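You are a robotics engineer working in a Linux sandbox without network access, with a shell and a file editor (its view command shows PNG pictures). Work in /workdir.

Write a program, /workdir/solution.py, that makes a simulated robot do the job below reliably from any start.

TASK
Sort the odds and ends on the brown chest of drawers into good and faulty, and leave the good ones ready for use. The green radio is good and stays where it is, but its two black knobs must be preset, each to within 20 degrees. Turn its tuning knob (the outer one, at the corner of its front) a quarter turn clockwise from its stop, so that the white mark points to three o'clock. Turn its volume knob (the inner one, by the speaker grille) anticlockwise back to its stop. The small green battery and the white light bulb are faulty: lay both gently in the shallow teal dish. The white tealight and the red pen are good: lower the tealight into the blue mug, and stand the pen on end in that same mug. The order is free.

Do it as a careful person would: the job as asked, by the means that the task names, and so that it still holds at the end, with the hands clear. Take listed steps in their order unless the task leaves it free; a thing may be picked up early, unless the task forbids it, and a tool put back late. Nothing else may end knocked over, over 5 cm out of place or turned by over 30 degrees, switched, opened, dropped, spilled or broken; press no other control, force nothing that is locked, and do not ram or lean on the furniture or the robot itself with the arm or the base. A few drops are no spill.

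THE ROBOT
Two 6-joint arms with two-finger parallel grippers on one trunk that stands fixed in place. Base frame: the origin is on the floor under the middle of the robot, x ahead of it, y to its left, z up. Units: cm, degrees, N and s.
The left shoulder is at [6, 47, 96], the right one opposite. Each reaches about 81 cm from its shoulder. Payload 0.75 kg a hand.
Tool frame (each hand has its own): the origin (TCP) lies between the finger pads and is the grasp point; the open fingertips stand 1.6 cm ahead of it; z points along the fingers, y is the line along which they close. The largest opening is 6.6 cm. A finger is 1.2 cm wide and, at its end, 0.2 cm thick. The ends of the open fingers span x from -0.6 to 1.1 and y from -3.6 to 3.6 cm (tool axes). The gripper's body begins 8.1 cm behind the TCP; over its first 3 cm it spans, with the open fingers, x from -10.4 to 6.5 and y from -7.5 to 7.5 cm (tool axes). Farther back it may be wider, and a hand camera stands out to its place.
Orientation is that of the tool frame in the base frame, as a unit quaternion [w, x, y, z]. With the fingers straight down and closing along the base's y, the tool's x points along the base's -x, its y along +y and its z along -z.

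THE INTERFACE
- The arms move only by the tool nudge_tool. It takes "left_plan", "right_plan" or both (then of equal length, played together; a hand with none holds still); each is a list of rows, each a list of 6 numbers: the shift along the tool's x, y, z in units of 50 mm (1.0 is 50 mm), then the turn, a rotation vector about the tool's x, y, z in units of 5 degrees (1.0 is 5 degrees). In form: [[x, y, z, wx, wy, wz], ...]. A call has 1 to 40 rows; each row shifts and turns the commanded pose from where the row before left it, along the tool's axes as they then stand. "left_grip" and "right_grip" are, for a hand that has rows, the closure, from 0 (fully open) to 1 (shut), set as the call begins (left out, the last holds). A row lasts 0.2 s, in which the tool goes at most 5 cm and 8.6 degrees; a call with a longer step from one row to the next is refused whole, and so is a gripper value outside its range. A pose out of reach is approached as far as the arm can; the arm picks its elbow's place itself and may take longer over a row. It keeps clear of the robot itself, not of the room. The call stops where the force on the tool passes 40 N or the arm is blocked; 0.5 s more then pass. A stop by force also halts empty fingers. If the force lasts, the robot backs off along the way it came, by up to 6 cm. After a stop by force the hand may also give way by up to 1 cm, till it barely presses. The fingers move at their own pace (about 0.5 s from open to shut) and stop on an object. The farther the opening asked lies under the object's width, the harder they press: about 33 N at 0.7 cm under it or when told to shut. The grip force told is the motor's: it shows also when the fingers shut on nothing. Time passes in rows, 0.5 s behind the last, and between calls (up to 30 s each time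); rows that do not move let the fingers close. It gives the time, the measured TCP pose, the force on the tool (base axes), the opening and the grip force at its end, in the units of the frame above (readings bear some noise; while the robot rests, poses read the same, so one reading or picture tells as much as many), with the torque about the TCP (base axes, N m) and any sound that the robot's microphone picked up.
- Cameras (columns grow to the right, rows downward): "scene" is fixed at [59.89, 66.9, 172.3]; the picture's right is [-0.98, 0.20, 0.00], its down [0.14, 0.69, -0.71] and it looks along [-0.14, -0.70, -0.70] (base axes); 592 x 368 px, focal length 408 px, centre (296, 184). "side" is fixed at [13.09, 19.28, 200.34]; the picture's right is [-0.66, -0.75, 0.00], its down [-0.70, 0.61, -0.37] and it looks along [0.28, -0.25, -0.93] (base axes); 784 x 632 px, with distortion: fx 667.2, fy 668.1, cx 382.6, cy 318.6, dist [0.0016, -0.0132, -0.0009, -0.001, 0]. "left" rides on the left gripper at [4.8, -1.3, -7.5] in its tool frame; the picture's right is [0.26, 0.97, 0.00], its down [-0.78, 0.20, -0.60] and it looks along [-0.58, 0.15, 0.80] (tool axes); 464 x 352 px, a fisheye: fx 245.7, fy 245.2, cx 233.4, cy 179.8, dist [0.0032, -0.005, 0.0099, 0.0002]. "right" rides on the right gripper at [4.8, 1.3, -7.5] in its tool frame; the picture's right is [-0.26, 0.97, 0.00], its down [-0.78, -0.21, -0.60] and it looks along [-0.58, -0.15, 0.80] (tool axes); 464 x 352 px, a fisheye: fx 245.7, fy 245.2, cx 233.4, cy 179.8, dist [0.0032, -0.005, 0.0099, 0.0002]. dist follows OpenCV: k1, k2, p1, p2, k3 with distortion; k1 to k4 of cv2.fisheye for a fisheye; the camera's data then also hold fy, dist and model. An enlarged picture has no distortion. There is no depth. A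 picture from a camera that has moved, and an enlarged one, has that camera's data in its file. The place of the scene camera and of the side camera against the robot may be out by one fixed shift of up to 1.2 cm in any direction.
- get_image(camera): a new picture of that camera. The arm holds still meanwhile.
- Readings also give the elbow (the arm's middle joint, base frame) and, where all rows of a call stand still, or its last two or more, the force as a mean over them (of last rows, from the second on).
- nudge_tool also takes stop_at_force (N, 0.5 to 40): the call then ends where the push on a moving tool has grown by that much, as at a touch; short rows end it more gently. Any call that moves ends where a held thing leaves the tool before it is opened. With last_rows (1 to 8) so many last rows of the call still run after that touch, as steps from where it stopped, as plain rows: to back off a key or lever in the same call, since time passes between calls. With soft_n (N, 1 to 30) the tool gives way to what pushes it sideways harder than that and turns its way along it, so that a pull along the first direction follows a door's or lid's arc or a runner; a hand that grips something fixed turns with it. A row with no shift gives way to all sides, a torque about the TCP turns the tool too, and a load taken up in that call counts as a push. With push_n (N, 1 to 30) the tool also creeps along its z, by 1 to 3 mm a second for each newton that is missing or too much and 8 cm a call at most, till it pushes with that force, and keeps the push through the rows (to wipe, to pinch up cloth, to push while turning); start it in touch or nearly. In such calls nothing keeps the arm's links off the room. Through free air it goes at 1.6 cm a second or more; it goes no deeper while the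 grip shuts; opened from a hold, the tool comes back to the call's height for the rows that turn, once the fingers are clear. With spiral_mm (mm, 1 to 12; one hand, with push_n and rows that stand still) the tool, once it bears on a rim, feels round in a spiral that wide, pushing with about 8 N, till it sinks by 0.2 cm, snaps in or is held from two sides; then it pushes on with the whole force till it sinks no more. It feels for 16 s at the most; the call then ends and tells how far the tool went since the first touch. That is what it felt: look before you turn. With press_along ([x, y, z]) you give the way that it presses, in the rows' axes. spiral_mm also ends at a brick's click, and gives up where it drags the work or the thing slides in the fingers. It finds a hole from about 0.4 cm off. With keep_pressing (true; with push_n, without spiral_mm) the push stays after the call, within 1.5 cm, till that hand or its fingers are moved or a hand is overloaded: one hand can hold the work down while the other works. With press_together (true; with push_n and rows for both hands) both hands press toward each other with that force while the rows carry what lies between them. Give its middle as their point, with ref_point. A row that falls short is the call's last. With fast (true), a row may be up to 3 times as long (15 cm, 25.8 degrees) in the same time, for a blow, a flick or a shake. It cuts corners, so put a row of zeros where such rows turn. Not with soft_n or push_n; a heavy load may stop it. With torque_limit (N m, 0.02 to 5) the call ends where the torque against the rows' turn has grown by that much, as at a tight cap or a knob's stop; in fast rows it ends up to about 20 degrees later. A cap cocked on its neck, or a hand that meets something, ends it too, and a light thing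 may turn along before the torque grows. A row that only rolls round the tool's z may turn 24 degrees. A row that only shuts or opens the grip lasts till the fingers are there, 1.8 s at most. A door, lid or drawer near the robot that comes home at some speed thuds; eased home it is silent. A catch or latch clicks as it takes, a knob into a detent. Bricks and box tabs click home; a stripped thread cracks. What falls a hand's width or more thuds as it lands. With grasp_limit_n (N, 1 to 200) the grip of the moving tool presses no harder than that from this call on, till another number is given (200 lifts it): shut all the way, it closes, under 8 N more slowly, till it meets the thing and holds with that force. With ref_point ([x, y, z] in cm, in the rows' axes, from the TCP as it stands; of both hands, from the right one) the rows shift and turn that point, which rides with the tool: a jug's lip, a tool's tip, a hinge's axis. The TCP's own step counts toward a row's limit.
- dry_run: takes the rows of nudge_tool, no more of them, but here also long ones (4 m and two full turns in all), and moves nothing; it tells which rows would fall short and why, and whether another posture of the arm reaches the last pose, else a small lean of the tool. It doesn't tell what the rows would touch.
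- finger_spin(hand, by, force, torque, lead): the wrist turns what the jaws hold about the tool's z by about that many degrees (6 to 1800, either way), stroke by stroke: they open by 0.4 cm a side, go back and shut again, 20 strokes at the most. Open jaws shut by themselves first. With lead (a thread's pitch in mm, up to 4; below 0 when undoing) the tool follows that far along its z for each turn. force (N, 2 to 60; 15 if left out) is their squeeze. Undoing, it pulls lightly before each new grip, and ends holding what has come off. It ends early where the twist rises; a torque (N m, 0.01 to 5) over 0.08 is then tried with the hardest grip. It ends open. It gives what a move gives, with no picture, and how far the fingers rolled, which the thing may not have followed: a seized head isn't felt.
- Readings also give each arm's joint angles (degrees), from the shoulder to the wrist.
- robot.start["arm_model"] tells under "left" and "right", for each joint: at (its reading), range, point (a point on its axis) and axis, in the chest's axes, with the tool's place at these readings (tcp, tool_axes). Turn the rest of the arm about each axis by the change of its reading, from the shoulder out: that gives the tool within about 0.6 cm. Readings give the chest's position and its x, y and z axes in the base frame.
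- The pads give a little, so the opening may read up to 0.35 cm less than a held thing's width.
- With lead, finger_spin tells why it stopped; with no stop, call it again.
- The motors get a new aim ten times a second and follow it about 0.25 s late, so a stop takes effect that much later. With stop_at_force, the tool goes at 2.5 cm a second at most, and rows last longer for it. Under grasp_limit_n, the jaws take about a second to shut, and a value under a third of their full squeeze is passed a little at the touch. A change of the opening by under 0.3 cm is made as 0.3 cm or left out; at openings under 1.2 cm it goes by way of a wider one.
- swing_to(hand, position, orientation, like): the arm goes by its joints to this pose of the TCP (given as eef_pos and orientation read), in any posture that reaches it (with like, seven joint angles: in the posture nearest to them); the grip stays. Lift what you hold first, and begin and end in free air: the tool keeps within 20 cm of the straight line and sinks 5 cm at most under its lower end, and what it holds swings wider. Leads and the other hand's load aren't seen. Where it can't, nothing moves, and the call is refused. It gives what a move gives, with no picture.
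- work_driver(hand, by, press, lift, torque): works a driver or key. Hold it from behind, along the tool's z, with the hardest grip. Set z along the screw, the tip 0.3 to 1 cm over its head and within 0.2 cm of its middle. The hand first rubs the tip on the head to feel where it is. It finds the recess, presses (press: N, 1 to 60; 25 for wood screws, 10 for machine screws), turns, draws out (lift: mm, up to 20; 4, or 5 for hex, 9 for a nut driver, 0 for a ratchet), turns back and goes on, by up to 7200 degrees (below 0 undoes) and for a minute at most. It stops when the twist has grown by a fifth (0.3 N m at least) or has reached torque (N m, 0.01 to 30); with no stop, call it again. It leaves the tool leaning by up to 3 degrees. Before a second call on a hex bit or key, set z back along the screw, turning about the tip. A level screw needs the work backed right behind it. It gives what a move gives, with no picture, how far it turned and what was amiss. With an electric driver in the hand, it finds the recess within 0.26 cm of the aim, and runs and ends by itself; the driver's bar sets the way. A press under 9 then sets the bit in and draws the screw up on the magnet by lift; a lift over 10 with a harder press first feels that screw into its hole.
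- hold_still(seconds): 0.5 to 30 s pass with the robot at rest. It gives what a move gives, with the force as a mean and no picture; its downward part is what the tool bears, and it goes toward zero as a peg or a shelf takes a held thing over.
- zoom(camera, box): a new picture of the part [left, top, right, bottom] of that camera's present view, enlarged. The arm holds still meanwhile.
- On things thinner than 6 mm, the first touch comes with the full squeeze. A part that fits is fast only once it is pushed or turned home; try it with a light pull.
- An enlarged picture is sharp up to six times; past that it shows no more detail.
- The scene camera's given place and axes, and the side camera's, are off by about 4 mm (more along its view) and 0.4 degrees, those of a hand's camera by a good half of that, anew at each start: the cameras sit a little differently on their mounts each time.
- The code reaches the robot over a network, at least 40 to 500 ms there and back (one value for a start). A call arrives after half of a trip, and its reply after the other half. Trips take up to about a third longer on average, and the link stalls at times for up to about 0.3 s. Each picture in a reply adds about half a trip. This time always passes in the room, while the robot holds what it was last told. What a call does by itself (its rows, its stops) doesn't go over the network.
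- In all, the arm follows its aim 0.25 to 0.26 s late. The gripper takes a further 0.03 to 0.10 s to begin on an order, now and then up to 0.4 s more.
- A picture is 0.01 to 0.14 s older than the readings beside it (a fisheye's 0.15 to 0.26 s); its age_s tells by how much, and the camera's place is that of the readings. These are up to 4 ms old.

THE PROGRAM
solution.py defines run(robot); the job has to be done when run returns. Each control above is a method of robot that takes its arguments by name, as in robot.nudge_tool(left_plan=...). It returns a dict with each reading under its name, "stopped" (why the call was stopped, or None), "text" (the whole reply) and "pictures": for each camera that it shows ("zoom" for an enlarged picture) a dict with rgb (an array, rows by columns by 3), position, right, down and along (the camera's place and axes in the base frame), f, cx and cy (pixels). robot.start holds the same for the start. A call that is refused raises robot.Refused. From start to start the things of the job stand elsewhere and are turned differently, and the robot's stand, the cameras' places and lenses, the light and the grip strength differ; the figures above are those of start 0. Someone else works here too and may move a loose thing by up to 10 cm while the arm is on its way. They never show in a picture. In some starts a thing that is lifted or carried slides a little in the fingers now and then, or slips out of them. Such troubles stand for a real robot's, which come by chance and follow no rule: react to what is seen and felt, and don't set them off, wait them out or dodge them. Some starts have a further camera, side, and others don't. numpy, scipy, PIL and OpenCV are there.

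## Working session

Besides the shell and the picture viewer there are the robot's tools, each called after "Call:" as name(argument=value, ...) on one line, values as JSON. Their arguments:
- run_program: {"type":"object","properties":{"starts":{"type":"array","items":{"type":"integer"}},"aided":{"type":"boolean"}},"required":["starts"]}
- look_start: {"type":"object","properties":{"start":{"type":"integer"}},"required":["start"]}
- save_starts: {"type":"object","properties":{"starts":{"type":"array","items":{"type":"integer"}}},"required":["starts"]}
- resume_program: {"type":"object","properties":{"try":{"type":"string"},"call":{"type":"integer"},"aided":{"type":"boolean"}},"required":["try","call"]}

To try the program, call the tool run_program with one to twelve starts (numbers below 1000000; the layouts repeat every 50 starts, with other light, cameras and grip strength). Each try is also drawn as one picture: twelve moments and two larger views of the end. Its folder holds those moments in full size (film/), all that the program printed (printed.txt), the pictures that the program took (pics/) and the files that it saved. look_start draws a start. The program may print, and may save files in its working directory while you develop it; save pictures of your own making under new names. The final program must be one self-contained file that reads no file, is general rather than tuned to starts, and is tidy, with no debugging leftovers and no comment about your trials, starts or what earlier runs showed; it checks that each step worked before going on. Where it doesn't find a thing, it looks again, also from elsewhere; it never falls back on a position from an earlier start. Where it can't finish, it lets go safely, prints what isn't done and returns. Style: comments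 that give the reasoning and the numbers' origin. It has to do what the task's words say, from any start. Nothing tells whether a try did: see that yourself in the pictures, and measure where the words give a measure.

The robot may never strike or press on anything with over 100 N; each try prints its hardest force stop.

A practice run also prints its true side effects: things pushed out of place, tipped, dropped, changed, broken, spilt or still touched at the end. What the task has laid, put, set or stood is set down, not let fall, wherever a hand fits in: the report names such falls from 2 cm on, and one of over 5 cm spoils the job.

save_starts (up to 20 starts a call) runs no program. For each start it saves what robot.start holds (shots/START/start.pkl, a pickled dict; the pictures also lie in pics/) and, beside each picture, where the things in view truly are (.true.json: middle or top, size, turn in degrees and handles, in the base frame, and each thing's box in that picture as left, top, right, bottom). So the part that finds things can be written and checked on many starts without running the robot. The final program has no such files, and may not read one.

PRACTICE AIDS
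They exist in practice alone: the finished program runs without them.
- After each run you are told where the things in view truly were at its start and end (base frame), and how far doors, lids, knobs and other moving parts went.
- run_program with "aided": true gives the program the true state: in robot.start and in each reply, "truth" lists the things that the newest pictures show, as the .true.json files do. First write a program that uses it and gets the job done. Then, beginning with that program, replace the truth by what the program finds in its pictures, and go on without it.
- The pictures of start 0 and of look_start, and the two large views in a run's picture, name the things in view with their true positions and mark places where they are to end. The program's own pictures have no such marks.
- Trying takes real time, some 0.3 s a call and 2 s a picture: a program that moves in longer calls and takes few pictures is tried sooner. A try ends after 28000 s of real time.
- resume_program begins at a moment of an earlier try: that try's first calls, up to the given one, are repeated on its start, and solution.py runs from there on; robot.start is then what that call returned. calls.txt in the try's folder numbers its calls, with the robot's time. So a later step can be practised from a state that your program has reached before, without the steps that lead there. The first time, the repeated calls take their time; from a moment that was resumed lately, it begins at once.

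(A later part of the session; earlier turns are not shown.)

Call:
run_program(starts=[303,305,311,312,317,319], aided=true)

```text
start 303: the program ran to its end; ended at 636 s after 276 calls; force stops 0; side effects: none; picture: runs/017_start303/film.png
truly, at the start (base frame, cm): radio tuning knob middle [53.1, -7.9, 91.6], turned to 0.0 degrees (shut 0.0, open 270.0); radio volume knob middle [53.1, -3.2, 91.6], turned to 90.0 degrees (shut 0.0, open 270.0); aa battery middle [40.8, -11.0, 86.7], turned 136.0 degrees; teal dish middle [59.1, -26.4, 87.6], turned -15.0 degrees; light bulb middle [36.8, -35.2, 88.9], turned 96.0 degrees; tealight middle [39.2, -2.7, 86.8], turned 77.0 degrees; mug middle [46.7, 17.3, 90.7], turned -83.0 degrees; pen middle [37.2, 10.2, 86.5], turned -111.0 degrees; mug top [46.5, 19.1, 86.7], turned -83.0 degrees; radio middle [58.2, 2.0, 95.6], turned -90.0 degrees; coaster middle [36.0, 31.0, 86.3], turned 0.0 degrees; radio cord middle [66.9, -13.0, 90.1]; radio plug middle [67.0, -13.0, 88.1], turned 0.0 degrees; top chest drawer middle [42.9, -2.0, 73.2], slid to 0.0 (shut 0.0, open 33.3)
truly, at the end (base frame, cm): radio tuning knob middle [53.0, -7.9, 91.6], turned to 90.0 degrees (shut 0.0, open 270.0); radio volume knob middle [53.0, -3.2, 91.6], turned to 0.2 degrees (shut 0.0, open 270.0); aa battery middle [56.2, -26.0, 87.3], turned 76.0 degrees; teal dish middle [59.1, -26.3, 87.6], turned -14.0 degrees; light bulb middle [60.4, -24.9, 89.9], turned -71.0 degrees; tealight middle [47.1, 18.9, 87.5], turned 88.0 degrees; mug middle [46.7, 17.3, 90.7], turned -84.0 degrees; pen middle [45.7, 20.8, 93.0], turned 65.0 degrees; mug top [46.5, 19.1, 86.7], turned -84.0 degrees; coaster middle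 [36.0, 31.0, 86.3], turned 0.0 degrees; teaspoon middle [40.0, -58.0, 80.7], turned 10.0 degrees
truly, parts that move: radio tuning knob turns from 0 (shut) to 270 (open) degrees: 0 at the start, 0 to 90.1 on the way, 90 at the end; radio volume knob turns from 0 (shut) to 270 (open) degrees: 90 at the start, 0.2 to 91.8 on the way, 0.2 at the end; top chest drawer slides from 0 (shut) to 333 (open) mm: 0 at the start, 0 to 0 on the way, 0 at the end; dial turns from 0 (shut) to 355 (open) degrees: 0 at the start, 0 to 0 on the way, 0 at the end
test drop battery 33 [ 42.8 -24.   88.6]
Trouble: the battery slipped out of the hand.
test drop bulb 81 [ 39.1 -32.7  87.8]
test drop tealight 108 [39.8 -1.6 89. ]
Trouble: the tealight slipped out of the hand.
test drop pen 218 [34.9 22.4 89.6]
Trouble: the pen slipped out of the hand.
Trouble: the pen has been moved.
All done.
 277 calls, cpu 60

start 305: the program ran to its end; ended at 1622 s after 597 calls; force stops 0; side effects: light bulb broken; light bulb was dropped, not set down; picture: runs/017_start305/film.png
truly, at the start (base frame, cm): radio tuning knob middle [53.1, -7.9, 91.6], turned to 0.0 degrees (shut 0.0, open 270.0); radio volume knob middle [53.1, -3.2, 91.6], turned to 90.0 degrees (shut 0.0, open 270.0); aa battery middle [45.3, -10.7, 86.7], turned -39.0 degrees; teal dish middle [56.7, -29.8, 87.6], turned -63.0 degrees; light bulb middle [36.1, -35.0, 88.9], turned 83.0 degrees; tealight middle [41.2, 6.7, 86.8], turned 44.0 degrees; mug middle [49.8, 24.8, 90.7], turned 88.0 degrees; pen middle [39.0, 15.2, 86.5], turned 0.0 degrees; mug top [49.7, 23.0, 86.7], turned 88.0 degrees; radio middle [58.2, 2.0, 95.6], turned -90.0 degrees; coaster middle [36.0, 31.0, 86.3], turned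 0.0 degrees; top chest drawer middle [42.9, -2.0, 73.2], slid to 0.0 (shut 0.0, open 33.3)
truly, at the end (base frame, cm): radio tuning knob middle [53.1, -7.8, 91.6], turned to 89.9 degrees (shut 0.0, open 270.0); radio volume knob middle [53.1, -3.2, 91.6], turned to 0.0 degrees (shut 0.0, open 270.0); aa battery middle [54.5, -31.7, 87.3], turned -31.0 degrees; teal dish middle [56.7, -29.8, 87.6], turned -63.0 degrees; light bulb middle [2520.7, 1071.8, -6002.2], turned -154.0 degrees; tealight middle [50.4, 22.6, 87.5], turned -52.0 degrees; mug middle [49.8, 24.8, 90.7], turned 88.0 degrees; pen middle [47.9, 24.9, 93.7], turned 139.0 degrees; mug top [49.7, 23.0, 86.7], turned 88.0 degrees; coaster middle [36.0, 31.0, 86.3], turned 0.0 degrees; teaspoon middle [40.0, -58.0, 80.7], turned 10.0 degrees
truly, parts that move: radio tuning knob turns from 0 (shut) to 270 (open) degrees: 0 at the start, 0 to 89.9 on the way, 89.9 at the end; radio volume knob turns from 0 (shut) to 270 (open) degrees: 90 at the start, 0 to 92.6 on the way, 0 at the end; top chest drawer slides from 0 (shut) to 333 (open) mm: 0 at the start, 0 to 0 on the way, 0 at the end; dial turns from 0 (shut) to 355 (open) degrees: 0 at the start, 0 to 0 on the way, 0 at the end; second chest drawer slides from 0 (shut) to 333 (open) mm: 0 at the start, 0 to 0 on the way, 0 at the end
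pped out of the hand.
test drop bulb 85 [ 52.2 -32.4  91.2]
Trouble: the bulb slipped out of the hand.
Trouble: the bulb isn't where it was.
Trouble: the bulb isn't where it was.
Trouble: the bulb isn't where it was.
Trouble: the bulb isn't where it was.
Trouble: the bulb isn't where it was.
test drop tealight 250 [35.1 25.6 93.9]
Trouble: the tealight slipped out of the hand.
test drop pen 367 [41.3 20.7 95. ]
Trouble: the pen slipped out of the hand.
Trouble: the bulb isn't where it was.
Trouble: the bulb isn't where it was.
Trouble: the bulb isn't where it was.
Trouble: the bulb isn't where it was.
Trouble: the bulb isn't where it was.
Trouble: the bulb isn't where it was.
Not done: bulb
 598 calls, cpu 177

start 311: the program ran to its end; ended at 652 s after 302 calls; force stops 0; side effects: dish teal was pushed out of place; picture: runs/017_start311/film.png
truly, at the start (base frame, cm): radio tuning knob middle [53.1, -12.9, 91.6], turned to 0.0 degrees (shut 0.0, open 270.0); radio volume knob middle [53.1, -8.2, 91.6], turned to 90.0 degrees (shut 0.0, open 270.0); aa battery middle [47.2, -16.1, 86.7], turned 59.0 degrees; teal dish middle [55.2, -38.8, 87.6], turned 70.0 degrees; light bulb middle [36.4, -18.7, 88.9], turned -158.0 degrees; tealight middle [41.2, -7.6, 86.8], turned 34.0 degrees; mug middle [55.6, 17.8, 90.7], turned -100.0 degrees; pen middle [43.1, 3.7, 86.5], turned -60.0 degrees; mug top [55.9, 19.6, 86.7], turned -100.0 degrees; coaster middle [36.0, 26.0, 86.3], turned 0.0 degrees; radio middle [58.2, -3.0, 95.6], turned -90.0 degrees; top chest drawer middle [42.9, -7.0, 73.2], slid to 0.0 (shut 0.0, open 33.3)
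truly, at the end (base frame, cm): radio tuning knob middle [53.2, -12.9, 91.6], turned to 90.1 degrees (shut 0.0, open 270.0); radio volume knob middle [53.2, -8.2, 91.6], turned to 0.0 degrees (shut 0.0, open 270.0); aa battery middle [57.5, -48.9, 87.3], turned -15.0 degrees; teal dish middle [58.9, -46.3, 87.6], turned 54.0 degrees; light bulb middle [58.7, -46.1, 89.5], turned 153.0 degrees; tealight middle [54.7, 20.4, 87.5], turned 61.0 degrees; mug middle [55.6, 17.8, 90.7], turned -100.0 degrees; pen middle [57.8, 17.7, 93.7], turned 137.0 degrees; mug top [55.9, 19.6, 86.7], turned -100.0 degrees; coaster middle [36.0, 26.0, 86.3], turned 0.0 degrees; teaspoon middle [40.0, -63.0, 80.7], turned 10.0 degrees
truly, parts that move: radio tuning knob turns from 0 (shut) to 270 (open) degrees: 0 at the start, 0 to 90.4 on the way, 90.1 at the end; radio volume knob turns from 0 (shut) to 270 (open) degrees: 90 at the start, -0 to 94.8 on the way, 0 at the end; top chest drawer slides from 0 (shut) to 333 (open) mm: 0 at the start, 0 to 0 on the way, 0 at the end; dial turns from 0 (shut) to 355 (open) degrees: 0 at the start, 0 to 0 on the way, 0 at the end
test drop battery 33 [ 49.  -15.5  89. ]
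Trouble: the battery slipped out of the hand.
test drop bulb 82 [ 36.4 -20.7  88. ]
Trouble: the bulb slipped out of the hand.
test drop tealight 106 [39.9 -4.9 89.1]
Trouble: the tealight slipped out of the hand.
test drop pen 222 [43.3  9.8 89.9]
Trouble: the pen slipped out of the hand.
All done.
 303 calls, cpu 44

start 312: the program ran to its end; ended at 734 s after 313 calls; force stops 0; side effects: none; picture: runs/017_start312/film.png
truly, at the start (base frame, cm): radio tuning knob middle [53.1, -7.9, 91.6], turned to 0.0 degrees (shut 0.0, open 270.0); radio volume knob middle [53.1, -3.2, 91.6], turned to 90.0 degrees (shut 0.0, open 270.0); aa battery middle [37.2, -20.6, 86.7], turned -168.0 degrees; teal dish middle [61.3, -30.8, 87.6], turned 3.0 degrees; light bulb middle [35.9, -36.5, 88.9], turned 91.0 degrees; tealight middle [46.1, -4.1, 86.8], turned -176.0 degrees; mug middle [61.9, 26.3, 90.7], turned 30.0 degrees; pen middle [32.7, 14.2, 86.5], turned -101.0 degrees; mug top [60.3, 25.4, 86.7], turned 30.0 degrees; coaster middle [36.0, 31.0, 86.3], turned 0.0 degrees; radio middle [58.2, 2.0, 95.6], turned -90.0 degrees; radio cord middle [66.9, -13.0, 90.1]; radio plug middle [67.0, -13.0, 88.1], turned 0.0 degrees
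truly, at the end (base frame, cm): radio tuning knob middle [53.3, -7.9, 91.6], turned to 90.0 degrees (shut 0.0, open 270.0); radio volume knob middle [53.3, -3.3, 91.6], turned to 0.0 degrees (shut 0.0, open 270.0); aa battery middle [59.7, -28.3, 87.3], turned -149.0 degrees; teal dish middle [61.3, -30.8, 87.6], turned 3.0 degrees; light bulb middle [62.2, -30.7, 89.5], turned -120.0 degrees; tealight middle [61.0, 25.0, 87.5], turned -161.0 degrees; mug middle [61.9, 26.3, 90.7], turned 30.0 degrees; pen middle [58.4, 27.3, 93.7], turned -44.0 degrees; mug top [60.3, 25.4, 86.7], turned 30.0 degrees; coaster middle [36.0, 31.0, 86.3], turned 0.0 degrees; teaspoon middle [40.0, -58.0, 80.7], turned 10.0 degrees
truly, parts that move: radio tuning knob turns from 0 (shut) to 270 (open) degrees: 0 at the start, 0 to 90 on the way, 90 at the end; radio volume knob turns from 0 (shut) to 270 (open) degrees: 90 at the start, 0 to 92.8 on the way, 0 at the end; top chest drawer slides from 0 (shut) to 333 (open) mm: 0 at the start, 0 to 0 on the way, 0 at the end; dial turns from 0 (shut) to 355 (open) degrees: 0 at the start, 0 to 0 on the way, 0 at the end
test drop battery 37 [ 56.  -27.2  91.3]
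Trouble: the battery slipped out of the hand.
test drop bulb 83 [ 44.9 -27.   88.7]
Trouble: the bulb slipped out of the hand.
test drop tealight 132 [43.7 15.2 88. ]
Trouble: the tealight slipped out of the hand.
Trouble: the tealight has been moved.
test drop pen 261 [35.4 16.4 88.9]
Trouble: the pen slipped out of the hand.
All done.
 314 calls, cpu 55

start 317: the program ran to its end; ended at 903 s after 313 calls; force stops 0; side effects: none; picture: runs/017_start317/film.png
truly, at the start (base frame, cm): radio tuning knob middle [53.1, -12.9, 91.6], turned to 0.0 degrees (shut 0.0, open 270.0); radio volume knob middle [53.1, -8.2, 91.6], turned to 90.0 degrees (shut 0.0, open 270.0); aa battery middle [30.9, -12.1, 86.7], turned -94.0 degrees; teal dish middle [51.0, -36.5, 87.6], turned -65.0 degrees; light bulb middle [32.8, -32.0, 88.9], turned 169.0 degrees; tealight middle [42.4, -1.7, 86.8], turned 152.0 degrees; mug middle [54.3, 20.0, 90.7], turned -57.0 degrees; pen middle [33.2, 16.1, 86.5], turned -12.0 degrees; mug top [53.3, 21.5, 86.7], turned -57.0 degrees; coaster middle [36.0, 26.0, 86.3], turned 0.0 degrees; radio middle [58.2, -3.0, 95.6], turned -90.0 degrees; radio cord middle [66.9, -18.0, 90.1]; top chest drawer middle [42.9, -7.0, 73.2], slid to 0.0 (shut 0.0, open 33.3); radio plug middle [67.0, -18.0, 88.1], turned 0.0 degrees
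truly, at the end (base frame, cm): radio tuning knob middle [53.1, -12.9, 91.6], turned to 90.1 degrees (shut 0.0, open 270.0); radio volume knob middle [53.1, -8.2, 91.6], turned to 0.0 degrees (shut 0.0, open 270.0); aa battery middle [51.5, -33.3, 87.3], turned 179.0 degrees; teal dish middle [51.0, -36.6, 87.6], turned -65.0 degrees; light bulb middle [51.4, -37.4, 89.5], turned -153.0 degrees; tealight middle [33.4, 15.1, 87.5], turned 160.0 degrees; mug middle [54.3, 20.0, 90.7], turned -57.0 degrees; pen middle [33.2, 16.2, 86.5], turned -13.0 degrees; mug top [53.3, 21.5, 86.7], turned -57.0 degrees; coaster middle [36.0, 26.0, 86.3], turned 0.0 degrees; teaspoon middle [40.0, -63.0, 80.7], turned 10.0 degrees
truly, parts that move: radio tuning knob turns from 0 (shut) to 270 (open) degrees: 0 at the start, 0 to 90.5 on the way, 90.1 at the end; radio volume knob turns from 0 (shut) to 270 (open) degrees: 90 at the start, -0 to 90.3 on the way, 0 at the end; top chest drawer slides from 0 (shut) to 333 (open) mm: 0 at the start, 0 to 0 on the way, 0 at the end; second chest drawer slides from 0 (shut) to 333 (open) mm: 0 at the start, 0 to 0 on the way, 0 at the end; dial turns from 0 (shut) to 355 (open) degrees: 0 at the start, 0 to 0 on the way, 0 at the end
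attery 33 [ 35.3 -14.5  88.9]
Trouble: the battery slipped out of the hand.
test drop bulb 82 [ 35.1 -29.8  89. ]
Trouble: the bulb slipped out of the hand.
test drop tealight 126 [34.  16.2 89.9]
Trouble: the tealight slipped out of the hand.
Trouble: the tealight isn't where it was.
Trouble: the tealight isn't where it was.
Trouble: the tealight isn't where it was.
Trouble: the tealight isn't where it was.
Trouble: the tealight isn't where it was.
Trouble: the pen isn't where it was.
Trouble: the pen isn't where it was.
Trouble: the pen isn't where it was.
Trouble: the pen isn't where it was.
Trouble: the pen isn't where it was.
Trouble: the pen isn't where it was.
Not done: pen, tealight
 314 calls, cpu 99

start 319: the program ran to its end; ended at 910 s after 341 calls; force stops 0; side effects: none; picture: runs/017_start319/film.png
truly, at the start (base frame, cm): radio tuning knob middle [53.1, -12.9, 91.6], turned to 0.0 degrees (shut 0.0, open 270.0); radio volume knob middle [53.1, -8.2, 91.6], turned to 90.0 degrees (shut 0.0, open 270.0); aa battery middle [30.8, -9.4, 86.7], turned 95.0 degrees; teal dish middle [58.1, -32.0, 87.6], turned 160.0 degrees; light bulb middle [39.1, -38.1, 88.9], turned -157.0 degrees; tealight middle [34.5, 3.1, 86.8], turned -72.0 degrees; mug middle [49.2, 26.8, 90.7], turned 96.0 degrees; pen middle [34.1, 13.6, 86.5], turned -5.0 degrees; mug top [49.4, 25.0, 86.7], turned 96.0 degrees; coaster middle [36.0, 26.0, 86.3], turned 0.0 degrees; radio middle [58.2, -3.0, 95.6], turned -90.0 degrees; radio cord middle [66.9, -18.0, 90.1]; top chest drawer middle [42.9, -7.0, 73.2], slid to 0.0 (shut 0.0, open 33.3); radio plug middle [67.0, -18.0, 88.1], turned 0.0 degrees
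truly, at the end (base frame, cm): radio tuning knob middle [53.1, -12.8, 91.6], turned to 90.1 degrees (shut 0.0, open 270.0); radio volume knob middle [53.1, -8.1, 91.6], turned to 0.4 degrees (shut 0.0, open 270.0); aa battery middle [57.0, -29.1, 87.3], turned 14.0 degrees; teal dish middle [58.1, -32.0, 87.6], turned 160.0 degrees; light bulb middle [58.1, -31.8, 89.4], turned -143.0 degrees; tealight middle [33.5, 14.2, 87.5], turned -73.0 degrees; mug middle [49.2, 26.8, 90.7], turned 96.0 degrees; pen middle [34.0, 13.0, 86.4], turned -5.0 degrees; mug top [49.4, 25.0, 86.7], turned 96.0 degrees; coaster middle [36.0, 26.0, 86.3], turned 0.0 degrees; teaspoon middle [40.0, -63.0, 80.7], turned 10.0 degrees
truly, parts that move: radio tuning knob turns from 0 (shut) to 270 (open) degrees: 0 at the start, 0 to 90.6 on the way, 90.1 at the end; radio volume knob turns from 0 (shut) to 270 (open) degrees: 90 at the start, 0.4 to 90.7 on the way, 0.4 at the end; top chest drawer slides from 0 (shut) to 333 (open) mm: 0 at the start, 0 to 0 on the way, 0 at the end; second chest drawer slides from 0 (shut) to 333 (open) mm: 0 at the start, 0 to 0 on the way, 0 at the end; dial turns from 0 (shut) to 355 (open) degrees: 0 at the start, 0 to 0 on the way, 0 at the end
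attery 35 [ 28.4 -20.   88.2]
Trouble: the battery slipped out of the hand.
test drop bulb 84 [ 35.9 -37.7  88.6]
Trouble: the bulb slipped out of the hand.
test drop tealight 135 [33.8 14.3 89.1]
Trouble: the tealight slipped out of the hand.
Trouble: the tealight isn't where it was.
Trouble: the tealight isn't where it was.
Trouble: the tealight isn't where it was.
Trouble: the tealight isn't where it was.
Trouble: the tealight isn't where it was.
Trouble: the pen isn't where it was.
Trouble: the pen isn't where it was.
Trouble: the pen isn't where it was.
Trouble: the pen isn't where it was.
Trouble: the pen isn't where it was.
Trouble: the pen isn't where it was.
Not done: pen, tealight
 342 calls, cpu 104
```

```bash
cd /workdir && ls && wc -l src/*.py && cat mk.sh && cat zdrop.py && python3 mv.py 017_start311
```

```text
__pycache__
base0.py
dbg1.py
dbg2.py
dbg3.py
dbg4.py
dev.py
dump.py
e2.py
e2b.py
e3.py
fin.py
fit0.py
ft.py
fz.py
gr.py
hv.py
kin0.py
kin1.py
lagfit.py
mg.py
mk.sh
mont.py
mover.py
mv.py
ph.py
ph2.py
pics
pnp.py
poseerr.pkl
rc.py
rel.py
rk.py
rp.py
rs.py
runs
shots
sl.py
solution.py
src
src_v8
src_v9
start0
sub.py
t1.py
t2.py
t3.py
t4.py
t5.py
t6.py
tp1.py
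tp2.py
tr.py
tune.py
tunef.py
tv1.py
tv2.py
tv3.py
tv4.py
tv5.py
tv6.py
tv7.py
tv8.py
util.py
v
van.py
zdev.py
zdrop.py
  127 src/a_head.py
   98 src/b_things.py
  111 src/c_kin.py
  228 src/d_view.py
  301 src/e_world.py
  184 src/f_arm.py
  346 src/g_plan.py
  357 src/h_job.py
 1752 total
#!/bin/bash
cd /workdir; cat src/*.py > solution.py; [ "$1" = final ] || cat zdev.py >> solution.py; python3 -m py_compile solution.py && wc -l solution.py

import random as _random
_DROP = {"battery", "bulb", "tealight", "pen"}
_follow = Arm.follow
def _dropping(self, path, free=True, **o):
    if self.held in _DROP and len(path) > 8 and free:
        _DROP.remove(self.held)
        k = int(len(path) * _random.Random(int(self.joints[0] * 1000)).uniform(.15, .8))
        _follow(self, path[:k])
        print("test drop", self.held, len(_LOG), origin(self.pose @ self.grip).round(1))
        self.send([self.command] * 3, grip=min(self.width + 1.5, 6.6)); self.send([self.command] * 4, grip=0)
        path = path[k:k + 1]
    return _follow(self, path, free, **o)
Arm.follow = _dropping
runs/017_start311
  25-26 aa battery [ 47.2 -16.1  86.7]+[ 0.3 -0.2  0. ] tilt 32 hand [ 48. -16.  88.]
  32-33 aa battery [ 48.  -16.7  89.5]+[ 0.   0.  -2.8] tilt 35 hand [ 48. -16.  90.]
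  81-82 light bulb [ 37.9 -20.5  90.9]+[-0.1 -0.1 -2. ] tilt 0 hand [ 37. -21.  92.]
  88 [] stopped in row 23 (right hand): the held thing left the tool; the commanded pose is now the measured one
  87-88 aa battery [ 54.5 -41.6  87.3]+[ 3.4 -6.8  0. ] tilt 18 hand [ 54. -37.  94.]
  87-88 teal dish [ 55.2 -38.8  87.6]+[ 3.9 -7.5  0. ] tilt 0 hand [ 54. -37.  94.]
  87-88 light bulb [ 38.8 -21.4  88.9]+[ 20.8 -14.8   0. ] tilt 17 hand [ 54. -37.  94.]
  105-106 tealight [39.1 -5.2 90. ]+[-0.2  0.4 -3.2] tilt 0 hand [40. -4. 92.]
  141-142 tealight [56.2 19.2 94.1]+[-1.5  1.2 -6.6] tilt 0 hand [56. 20. 96.]
  221-222 pen [44.8  8.3 89.9]+[ 0.   0.  -3.4] tilt 18 hand [42. 11. 92.]
  297-298 aa battery [ 57.6 -48.4  87.3]+[-0.1 -0.5  0. ] tilt 30 hand [ 58. -44.  92.]
  297-298 light bulb [ 59.2 -45.4  90.2]+[-0.5 -0.7 -0.7] tilt 0 hand [ 58. -44.  92.]
```

```bash
cd /workdir && cat src/h_job.py
```

```text
# ---------------------------------------------------------------------- the job

GOALS = {"battery": "dish", "bulb": "dish", "tealight": "mug", "pen": "mug"}
# Where the white marks are to point, clockwise from 12 o'clock, where the stops are.
PRESETS = {"tuning": 90.0, "volume": 0.0}
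# The pen comes last, as it stands in the way of the tealight and may of the
# knobs. Then the dish is checked once more, and what failed there is tried anew.
ORDER = ("battery", "bulb", "tealight", "knobs", "pen", "battery", "bulb")
ATTEMPTS = 6
# Lines of sight, as cm ahead and to the left for each cm down.
SLANTS = ((0.45, 0), (0.2, -0.45), (0.2, 0.45), (-0.2, 0))


class Job:
    """The steps of the job. One arm works at a time; the other waits before its shoulder."""

    def __init__(self, robot):
        self.robot, self.world = robot, World()
        self.arms = {hand: Arm(robot, self.world, hand) for hand in HANDS}
        self.fixed = [camera for camera in ("scene", "side") if camera in robot.start["pictures"]]
        self.busy = None    # the arm that is out over the chest
        self.failed_searches = 0

    @property
    def held(self):
        return self.busy and self.busy.held

    # -- getting about

    def park(self, arm):
        if arm:
            rest = frame(SHOULDERS[arm.hand] + [22, 0, 18], DOWN)
            arm.follow(plan_route(self.world, arm, rest), grip=OPEN, grasp_limit_n=200)
        self.busy = None

    def go(self, arm, goal, **options):
        """Bring an arm to a pose by a clear way."""
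        if self.busy is not arm:
            self.park(self.busy)
        self.busy = arm
        if apart(goal, arm.pose) < 2:
            arm.straight(goal, **options)
        else:
            arm.follow(plan_route(self.world, arm, goal), **options)

    # -- looking

    def look(self, camera, picture=None):
        """Learn from a new picture; returns its view, with the things found in it as seen."""
        picture = picture or self.robot.get_image(camera=camera)["pictures"][camera]
        if camera in HANDS:
            view = self.arms[camera].view(picture)
        else:
            view = View(picture)
            for arm in self.arms.values():
                for cloud in arm.outline():
                    view.cover(cloud)
        view.seen = self.world.absorb(camera, view)
        return view

    def look_at(self, target, wanted=(0.4, 0, -1), distance=26, tolerance=25, hands=HANDS):
        """Take an empty hand to where its camera shows the target, and look."""
        arms = [self.arms[hand] for hand in hands]
        arm, pose = plan_view(self.world, arms, self.busy, target, wanted, distance, tolerance)
        self.go(arm, pose, grip=OPEN, grasp_limit_n=200)
        return self.look(arm.hand)

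    def watch(self, arm, goal):
        """The hand camera's view. If the goal doesn't show in it, the fixed cameras look for it."""
        view = self.look(arm.hand)
        for camera in self.fixed if goal and goal not in view.seen else ():
            self.look(camera)
        return view

    def survey(self):
        """Look over the chest with every camera, which also calibrates the arms."""
        for camera in self.fixed:
            self.look(camera, self.robot.start["pictures"][camera])
        for arm in self.arms.values():
            self.park(arm)
        for camera in self.fixed:
            self.look(camera)
        for hand, side in (("left", 1), ("right", -1)):
            for y in (28, 14, 2):
                self.look_at(np.array([46, side * y, TABLE]), (0.45, -0.25 * side, -1), 36, hands=[hand])

    def locate(self, name):
        """Search for a thing until it has been seen, unless its place is known."""
        world = self.world
        if not world.found(name):
            self.park(self.busy)
        for camera in self.fixed:
            if not world.found(name):
                self.look(camera)
        looks = [(target, SLANTS[self.failed_searches % len(SLANTS)])
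                 for target in block((40, 56), (-36, -18, 0, 18, 34), [TABLE])]
        if name in world.known:     # first from all sides where it was, then outward from there
            last = world.place(name)
            looks = [(last, slant) for slant in SLANTS] + sorted(looks, key=lambda look: length(look[0] - last))
        for target, slant in looks:
            if not world.found(name):
                self.look_at(target, (*slant, -1), 34, 18)
        if not world.found(name):
            self.failed_searches += 1       # the next looks from another side
            raise Trouble(f"the {name} wasn't found")

    # -- things

    def transfer(self, name):
        """Bring a thing to its goal and see that it is there."""
        for _ in range(3):      # more than once only if it is put down on the way
            if not self.held:
                if self.has_arrived(name):
                    return
                self.pick(name)
            self.set_down(self.busy, GOALS[name])
        if not self.has_arrived(name):
            raise Trouble(f"the {name} isn't in the {GOALS[name]}")

    def has_arrived(self, name):
        """Whether a new look shows the thing in its goal. If not, its place is found."""
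        world, goal = self.world, GOALS[name]
        for needed in ("radio", goal):
            self.locate(needed)
        if goal == "mug" and not world.found(name):     # let go or lost, perhaps over the mug
            there = self.seen_in_mug(name)
            world.pen_stands |= there and name == "pen"
            if there:
                world.take(name)
                return True
            if name in world.taken:
                world.lose(name, world.pose("mug"))
        elif name in world.known and world.in_dish(world.place(name)):
            if name not in self.look_at(world.place(name), (0.15, 0, -1), 24).seen:
                world.missing.add(name)
        self.locate(name)
        return goal == "dish" and world.in_dish(world.place(name))

    def seen_in_mug(self, name):
        """Look into the mug from several places before giving up.

        The tealight shows only from right above; the pen is seen end on from there.
        """
        world = self.world
        for count, slant in enumerate([(0, 0), (0.25, 0)] if name == "tealight" else SLANTS):
            distance = 24 + 3 * count if name == "tealight" else 30
            view = self.look_at(world.place("mug") + UP, (*slant, -1), distance, 11)
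            if "mug" in view.seen and (pen_in_mug if name == "pen" else tealight_in_mug)(view, world):
                return True
        return False

    def pick(self, name):
        """Take a thing with the hand and grasp that suit its goal, and raise it."""
        world, grip = self.world, GRIPS[name]
        plan = (plan_transfer(world, name, GOALS[name]) or plan_transfer(world, name, None))
        if not plan:
            raise Trouble(f"no hand can take the {name}")
        arm, planned = self.arms[plan.hand], world.pose(name)

        def grasp(back):
            pose = world.pose(name)
            if name == "tealight":      # it looks the same all round
                pose[:3, :3] = planned[:3, :3]
            return backed(pose @ plan.grasp, back)

        def check():
            if name not in self.look(arm.hand).seen:
                world.missing.add(name)
                raise Trouble(f"the {name} isn't where it was")
            if apart(grasp(0), planned @ plan.grasp) > 2.2:
                raise Trouble(f"the {name} has been moved")

        self.go(arm, grasp(grip.above + HOVER), grip=grip.opening, grasp_limit_n=200)
        check()
        arm.settle(grasp(grip.above), 0.3)
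        check()
        arm.settle(grasp(0.6), step=0.5)
        if arm.bears:
            world.loosen(name, 1.0, 10)
            raise Trouble(f"the fingers met something beside the {name}")
        if name in THIN:
            # A rolled hand's lower fingertip rises as it closes, so it goes down a second time.
            arm.touch_down(grasp(0))
            arm.set_opening(grip.widths[1])
            rise = (grip.opening - arm.width) / 2 * abs(arm.pose[2, 1])
            arm.touch_down(shifted(arm.pose, -rise * UP))
            tool = seat(apply(arm.pose, PAD_TIP), arm.pose[:3, :3], arm.width, world.place(name)[2])
        else:
            arm.straight(grasp(0), 0.3, free=False)
            tool = arm.pose
        arm.set_opening(0, grip.force)
        if not grip.widths[0] <= arm.width <= grip.widths[1]:
            world.loosen(name, 1.0, 10)
            raise Trouble(f"the fingers missed the {name}")
        arm.held, arm.grip = name, gripped(name, invert(world.pose(name)) @ tool)
        world.take(name)
        arm.straight(shifted(arm.pose, LIFT * UP), 0.5, free=False)

    def set_down(self, arm, goal):
        """Lower the held thing into the goal or, if that can't be done, onto a free place."""
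        placing = goal and self.approach(arm, goal)
        if not placing:
            goal, placing = None, self.approach(arm, None)
        if not placing:
            raise Trouble(f"there is no place for the {arm.held}")
        self.lower(arm, goal, placing)
        self.release(arm, goal, placing)

    def approach(self, arm, goal):
        """Carry the held thing toward its place until a look from close by confirms the plan."""
        view, tried = self.look(arm.hand), []
        placing = plan_placing(self.world, arm, goal)
        for _ in range(6):
            if not placing:
                break
            hover, planned = shifted(placing.entry, placing.drop * UP), placing.entry
            self.go(arm, plan_vantage(self.world, arm, view, goal, hover, tried) if goal else hover)
            view = self.watch(arm, goal)
            seen = not goal or goal in view.seen
            if not seen:
                tried.append(arm.pose)
            placing = plan_placing(self.world, arm, goal, planned)
            if seen and placing and apart(placing.entry, planned) < 2.5:
                return placing
        return None

    def lower(self, arm, goal, placing):
        """Come down in stages and check the aim on the way, twice for the narrow mug."""
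        self.go(arm, shifted(placing.entry, placing.drop * UP))
        for height in {"mug": (placing.drop, 2.4), "dish": (placing.drop,), None: ()}[goal]:
            arm.settle(shifted(placing.entry, height * UP), 0.25, 0.6)
            if arm.bears:
                raise Trouble(f"the {arm.held} met the {goal}'s rim")
            self.watch(arm, goal)
            planned, placing = placing.entry, plan_placing(self.world, arm, goal, placing.entry)
            if not placing or apart(placing.entry, planned) > 2.5 or not self.world.found(goal):
                raise Trouble(f"the {goal} or the {arm.held} has moved")
        arm.settle(shifted(placing.entry, 0.8 * UP), 0.2, 0.4)
        for pose in (shifted(placing.entry, 0.3 * UP), placing.rest):
            if not arm.bears:
                arm.straight(pose, 0.25, free=False)
        if arm.bears:
            arm.ease()
        # A thing that has slid in the fingers touches down early; the tealight must be past the rim.
        if arm.pose[2, 3] - placing.rest[2, 3] > (1.2 if arm.held == "tealight" else 2.2):
            raise Trouble(f"the {arm.held} met something on its way down")

    def release(self, arm, goal, placing):
        """Open just enough to let go, and draw the fingers out without touching anything."""
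        name, pose, width = arm.held, arm.pose, arm.width
        arm.set_opening(min(width + GRIPS[name].slack, OPEN))
        if arm.width < width + 0.15 or arm.squeeze > 8:
            raise Trouble("the fingers didn't open")
        arm.held = None
        if goal != "mug":
            self.world.put(name, pose @ arm.grip)
            arm.straight(shifted(backed(pose, 2.0), 3.5 * UP), 0.5, free=False)
        elif name == "tealight":    # it has left the fingers, which may now close
            arm.straight(shifted(pose, placing.drop * UP), 0.4, free=False, grip=2.0)
        else:
            self.world.pen_stands = True
            arm.straight(backed(pose, 7), 0.5, free=False)

    # -- knobs

    def preset_knobs(self):
        """Turn the knobs stroke by stroke until one look shows both marks pointing right."""
        self.locate("radio")
        world = self.world
        for _ in range(10):
            between = apply(world.pose("radio"), np.mean(list(KNOBS.values()), 0))
            view = self.look_at(between, (1, 0, -0.3), 19, 14)
            # The knobs' range is 270 degrees, so a mark is never deep in the last quarter.
            errors = {knob: PRESETS[knob] - (read_mark(view, world, knob) + 45) % 360 + 45 for knob in KNOBS}
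            wrong = [knob for knob in KNOBS if abs(errors[knob]) > 7]
            if not wrong:
                return
            self.stroke(wrong[0], float(np.clip(errors[wrong[0]], -52, 52)))
        raise Trouble("the knobs don't follow")

    def stroke(self, knob, angle):
        """Grip a knob, roll the hand about its axis and let go."""
        world = self.world
        plan = plan_stroke(world, knob, angle, self.busy and self.busy.hand)
        if plan.hand is None:
            raise Trouble(f"no hand can get at the {knob} knob")
        arm = self.arms[plan.hand]

        def hold(turn, back=0.0):
            return backed(knob_pose(world, knob, plan.pitch, turn), back)

        self.go(arm, hold(plan.first, KNOB_ABOVE + 3), grip=KNOB_OPENING, grasp_limit_n=200)
        for back in (KNOB_ABOVE, 1.4):      # the last leaves the tips just before the knob
            if "radio" not in self.look(arm.hand).seen:
                raise Trouble("the radio isn't where it was")
            arm.settle(hold(plan.first, back), 0.25, 0.5)
        arm.straight(hold(plan.first), 0.4, free=False)
        arm.set_opening(0, KNOB_FORCE)
        if abs(arm.width - 2 * KNOB_R) > 0.5:
            raise Trouble(f"the fingers missed the {knob} knob")
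        turns = np.linspace(plan.first, plan.last, 3 + int(abs(plan.last - plan.first) / 2.5))
        arm.follow([world.joints(arm.hand, hold(turn)) for turn in turns[1:]], free=False)
        arm.set_opening(KNOB_OPENING)
        arm.straight(hold(plan.last, KNOB_ABOVE + 3), 0.6, free=False)

    # -- when something goes wrong

    def attempt(self, step, *arguments):
        """Try a step until it works; returns whether it did."""
        for count in range(ATTEMPTS):
            try:
                if count:
                    self.recover()
                step(*arguments)
                return True
            except (Trouble, self.robot.Refused) as trouble:
                print(f"Trouble: {trouble}.")
        return False

    def recover(self):
        """Get the working hand clear, and note where a thing that it lost may lie."""
        arm, world = self.busy, self.world
        if arm:
            arm.lags = LAG.copy()       # they may have been learnt against an obstacle
        if self.held:
            arm.set_opening(0, GRIPS[arm.held].force)
            if arm.width < GRIPS[arm.held].widths[0]:
                world.lose(arm.held, arm.pose @ arm.grip)
                arm.held = None
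        if self.held:
            load = apply(arm.pose @ arm.grip, SKINS[arm.held])
            in_mug = length((load - world.place("mug"))[:, :2]).min() < MUG_R + 1
            rise = TABLE + (MUG_H if in_mug else DISH_H) + 2 - load[:, 2].min()
            arm.straight(shifted(arm.pose, max(rise, 0) * UP), free=False)
        elif arm:
            arm.set_opening(min(arm.width + 1.2, OPEN))
            if Room(world).clearance(arm.pose, arm.hull(), table=True) < 2:
                arm.straight(backed(arm.pose, 3), free=False)

    def let_go(self):
        """Leave the hand empty after a step that was given up."""
        self.recover()
        if self.held:
            self.set_down(self.busy, None)


def run(robot):
    job, done = Job(robot), {}
    job.attempt(job.survey)
    for part in ORDER:
        done[part] = job.attempt(job.preset_knobs) if part == "knobs" else job.attempt(job.transfer, part)
        if not done[part] and not job.attempt(job.let_go) and job.held:
            break       # it is safer in the hand than dropped
    if not job.held:
        job.attempt(job.park, job.busy)
    undone = sorted(part for part in set(ORDER) if not done.get(part))
    print("Not done: " + ", ".join(undone) if undone else "All done.")
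```

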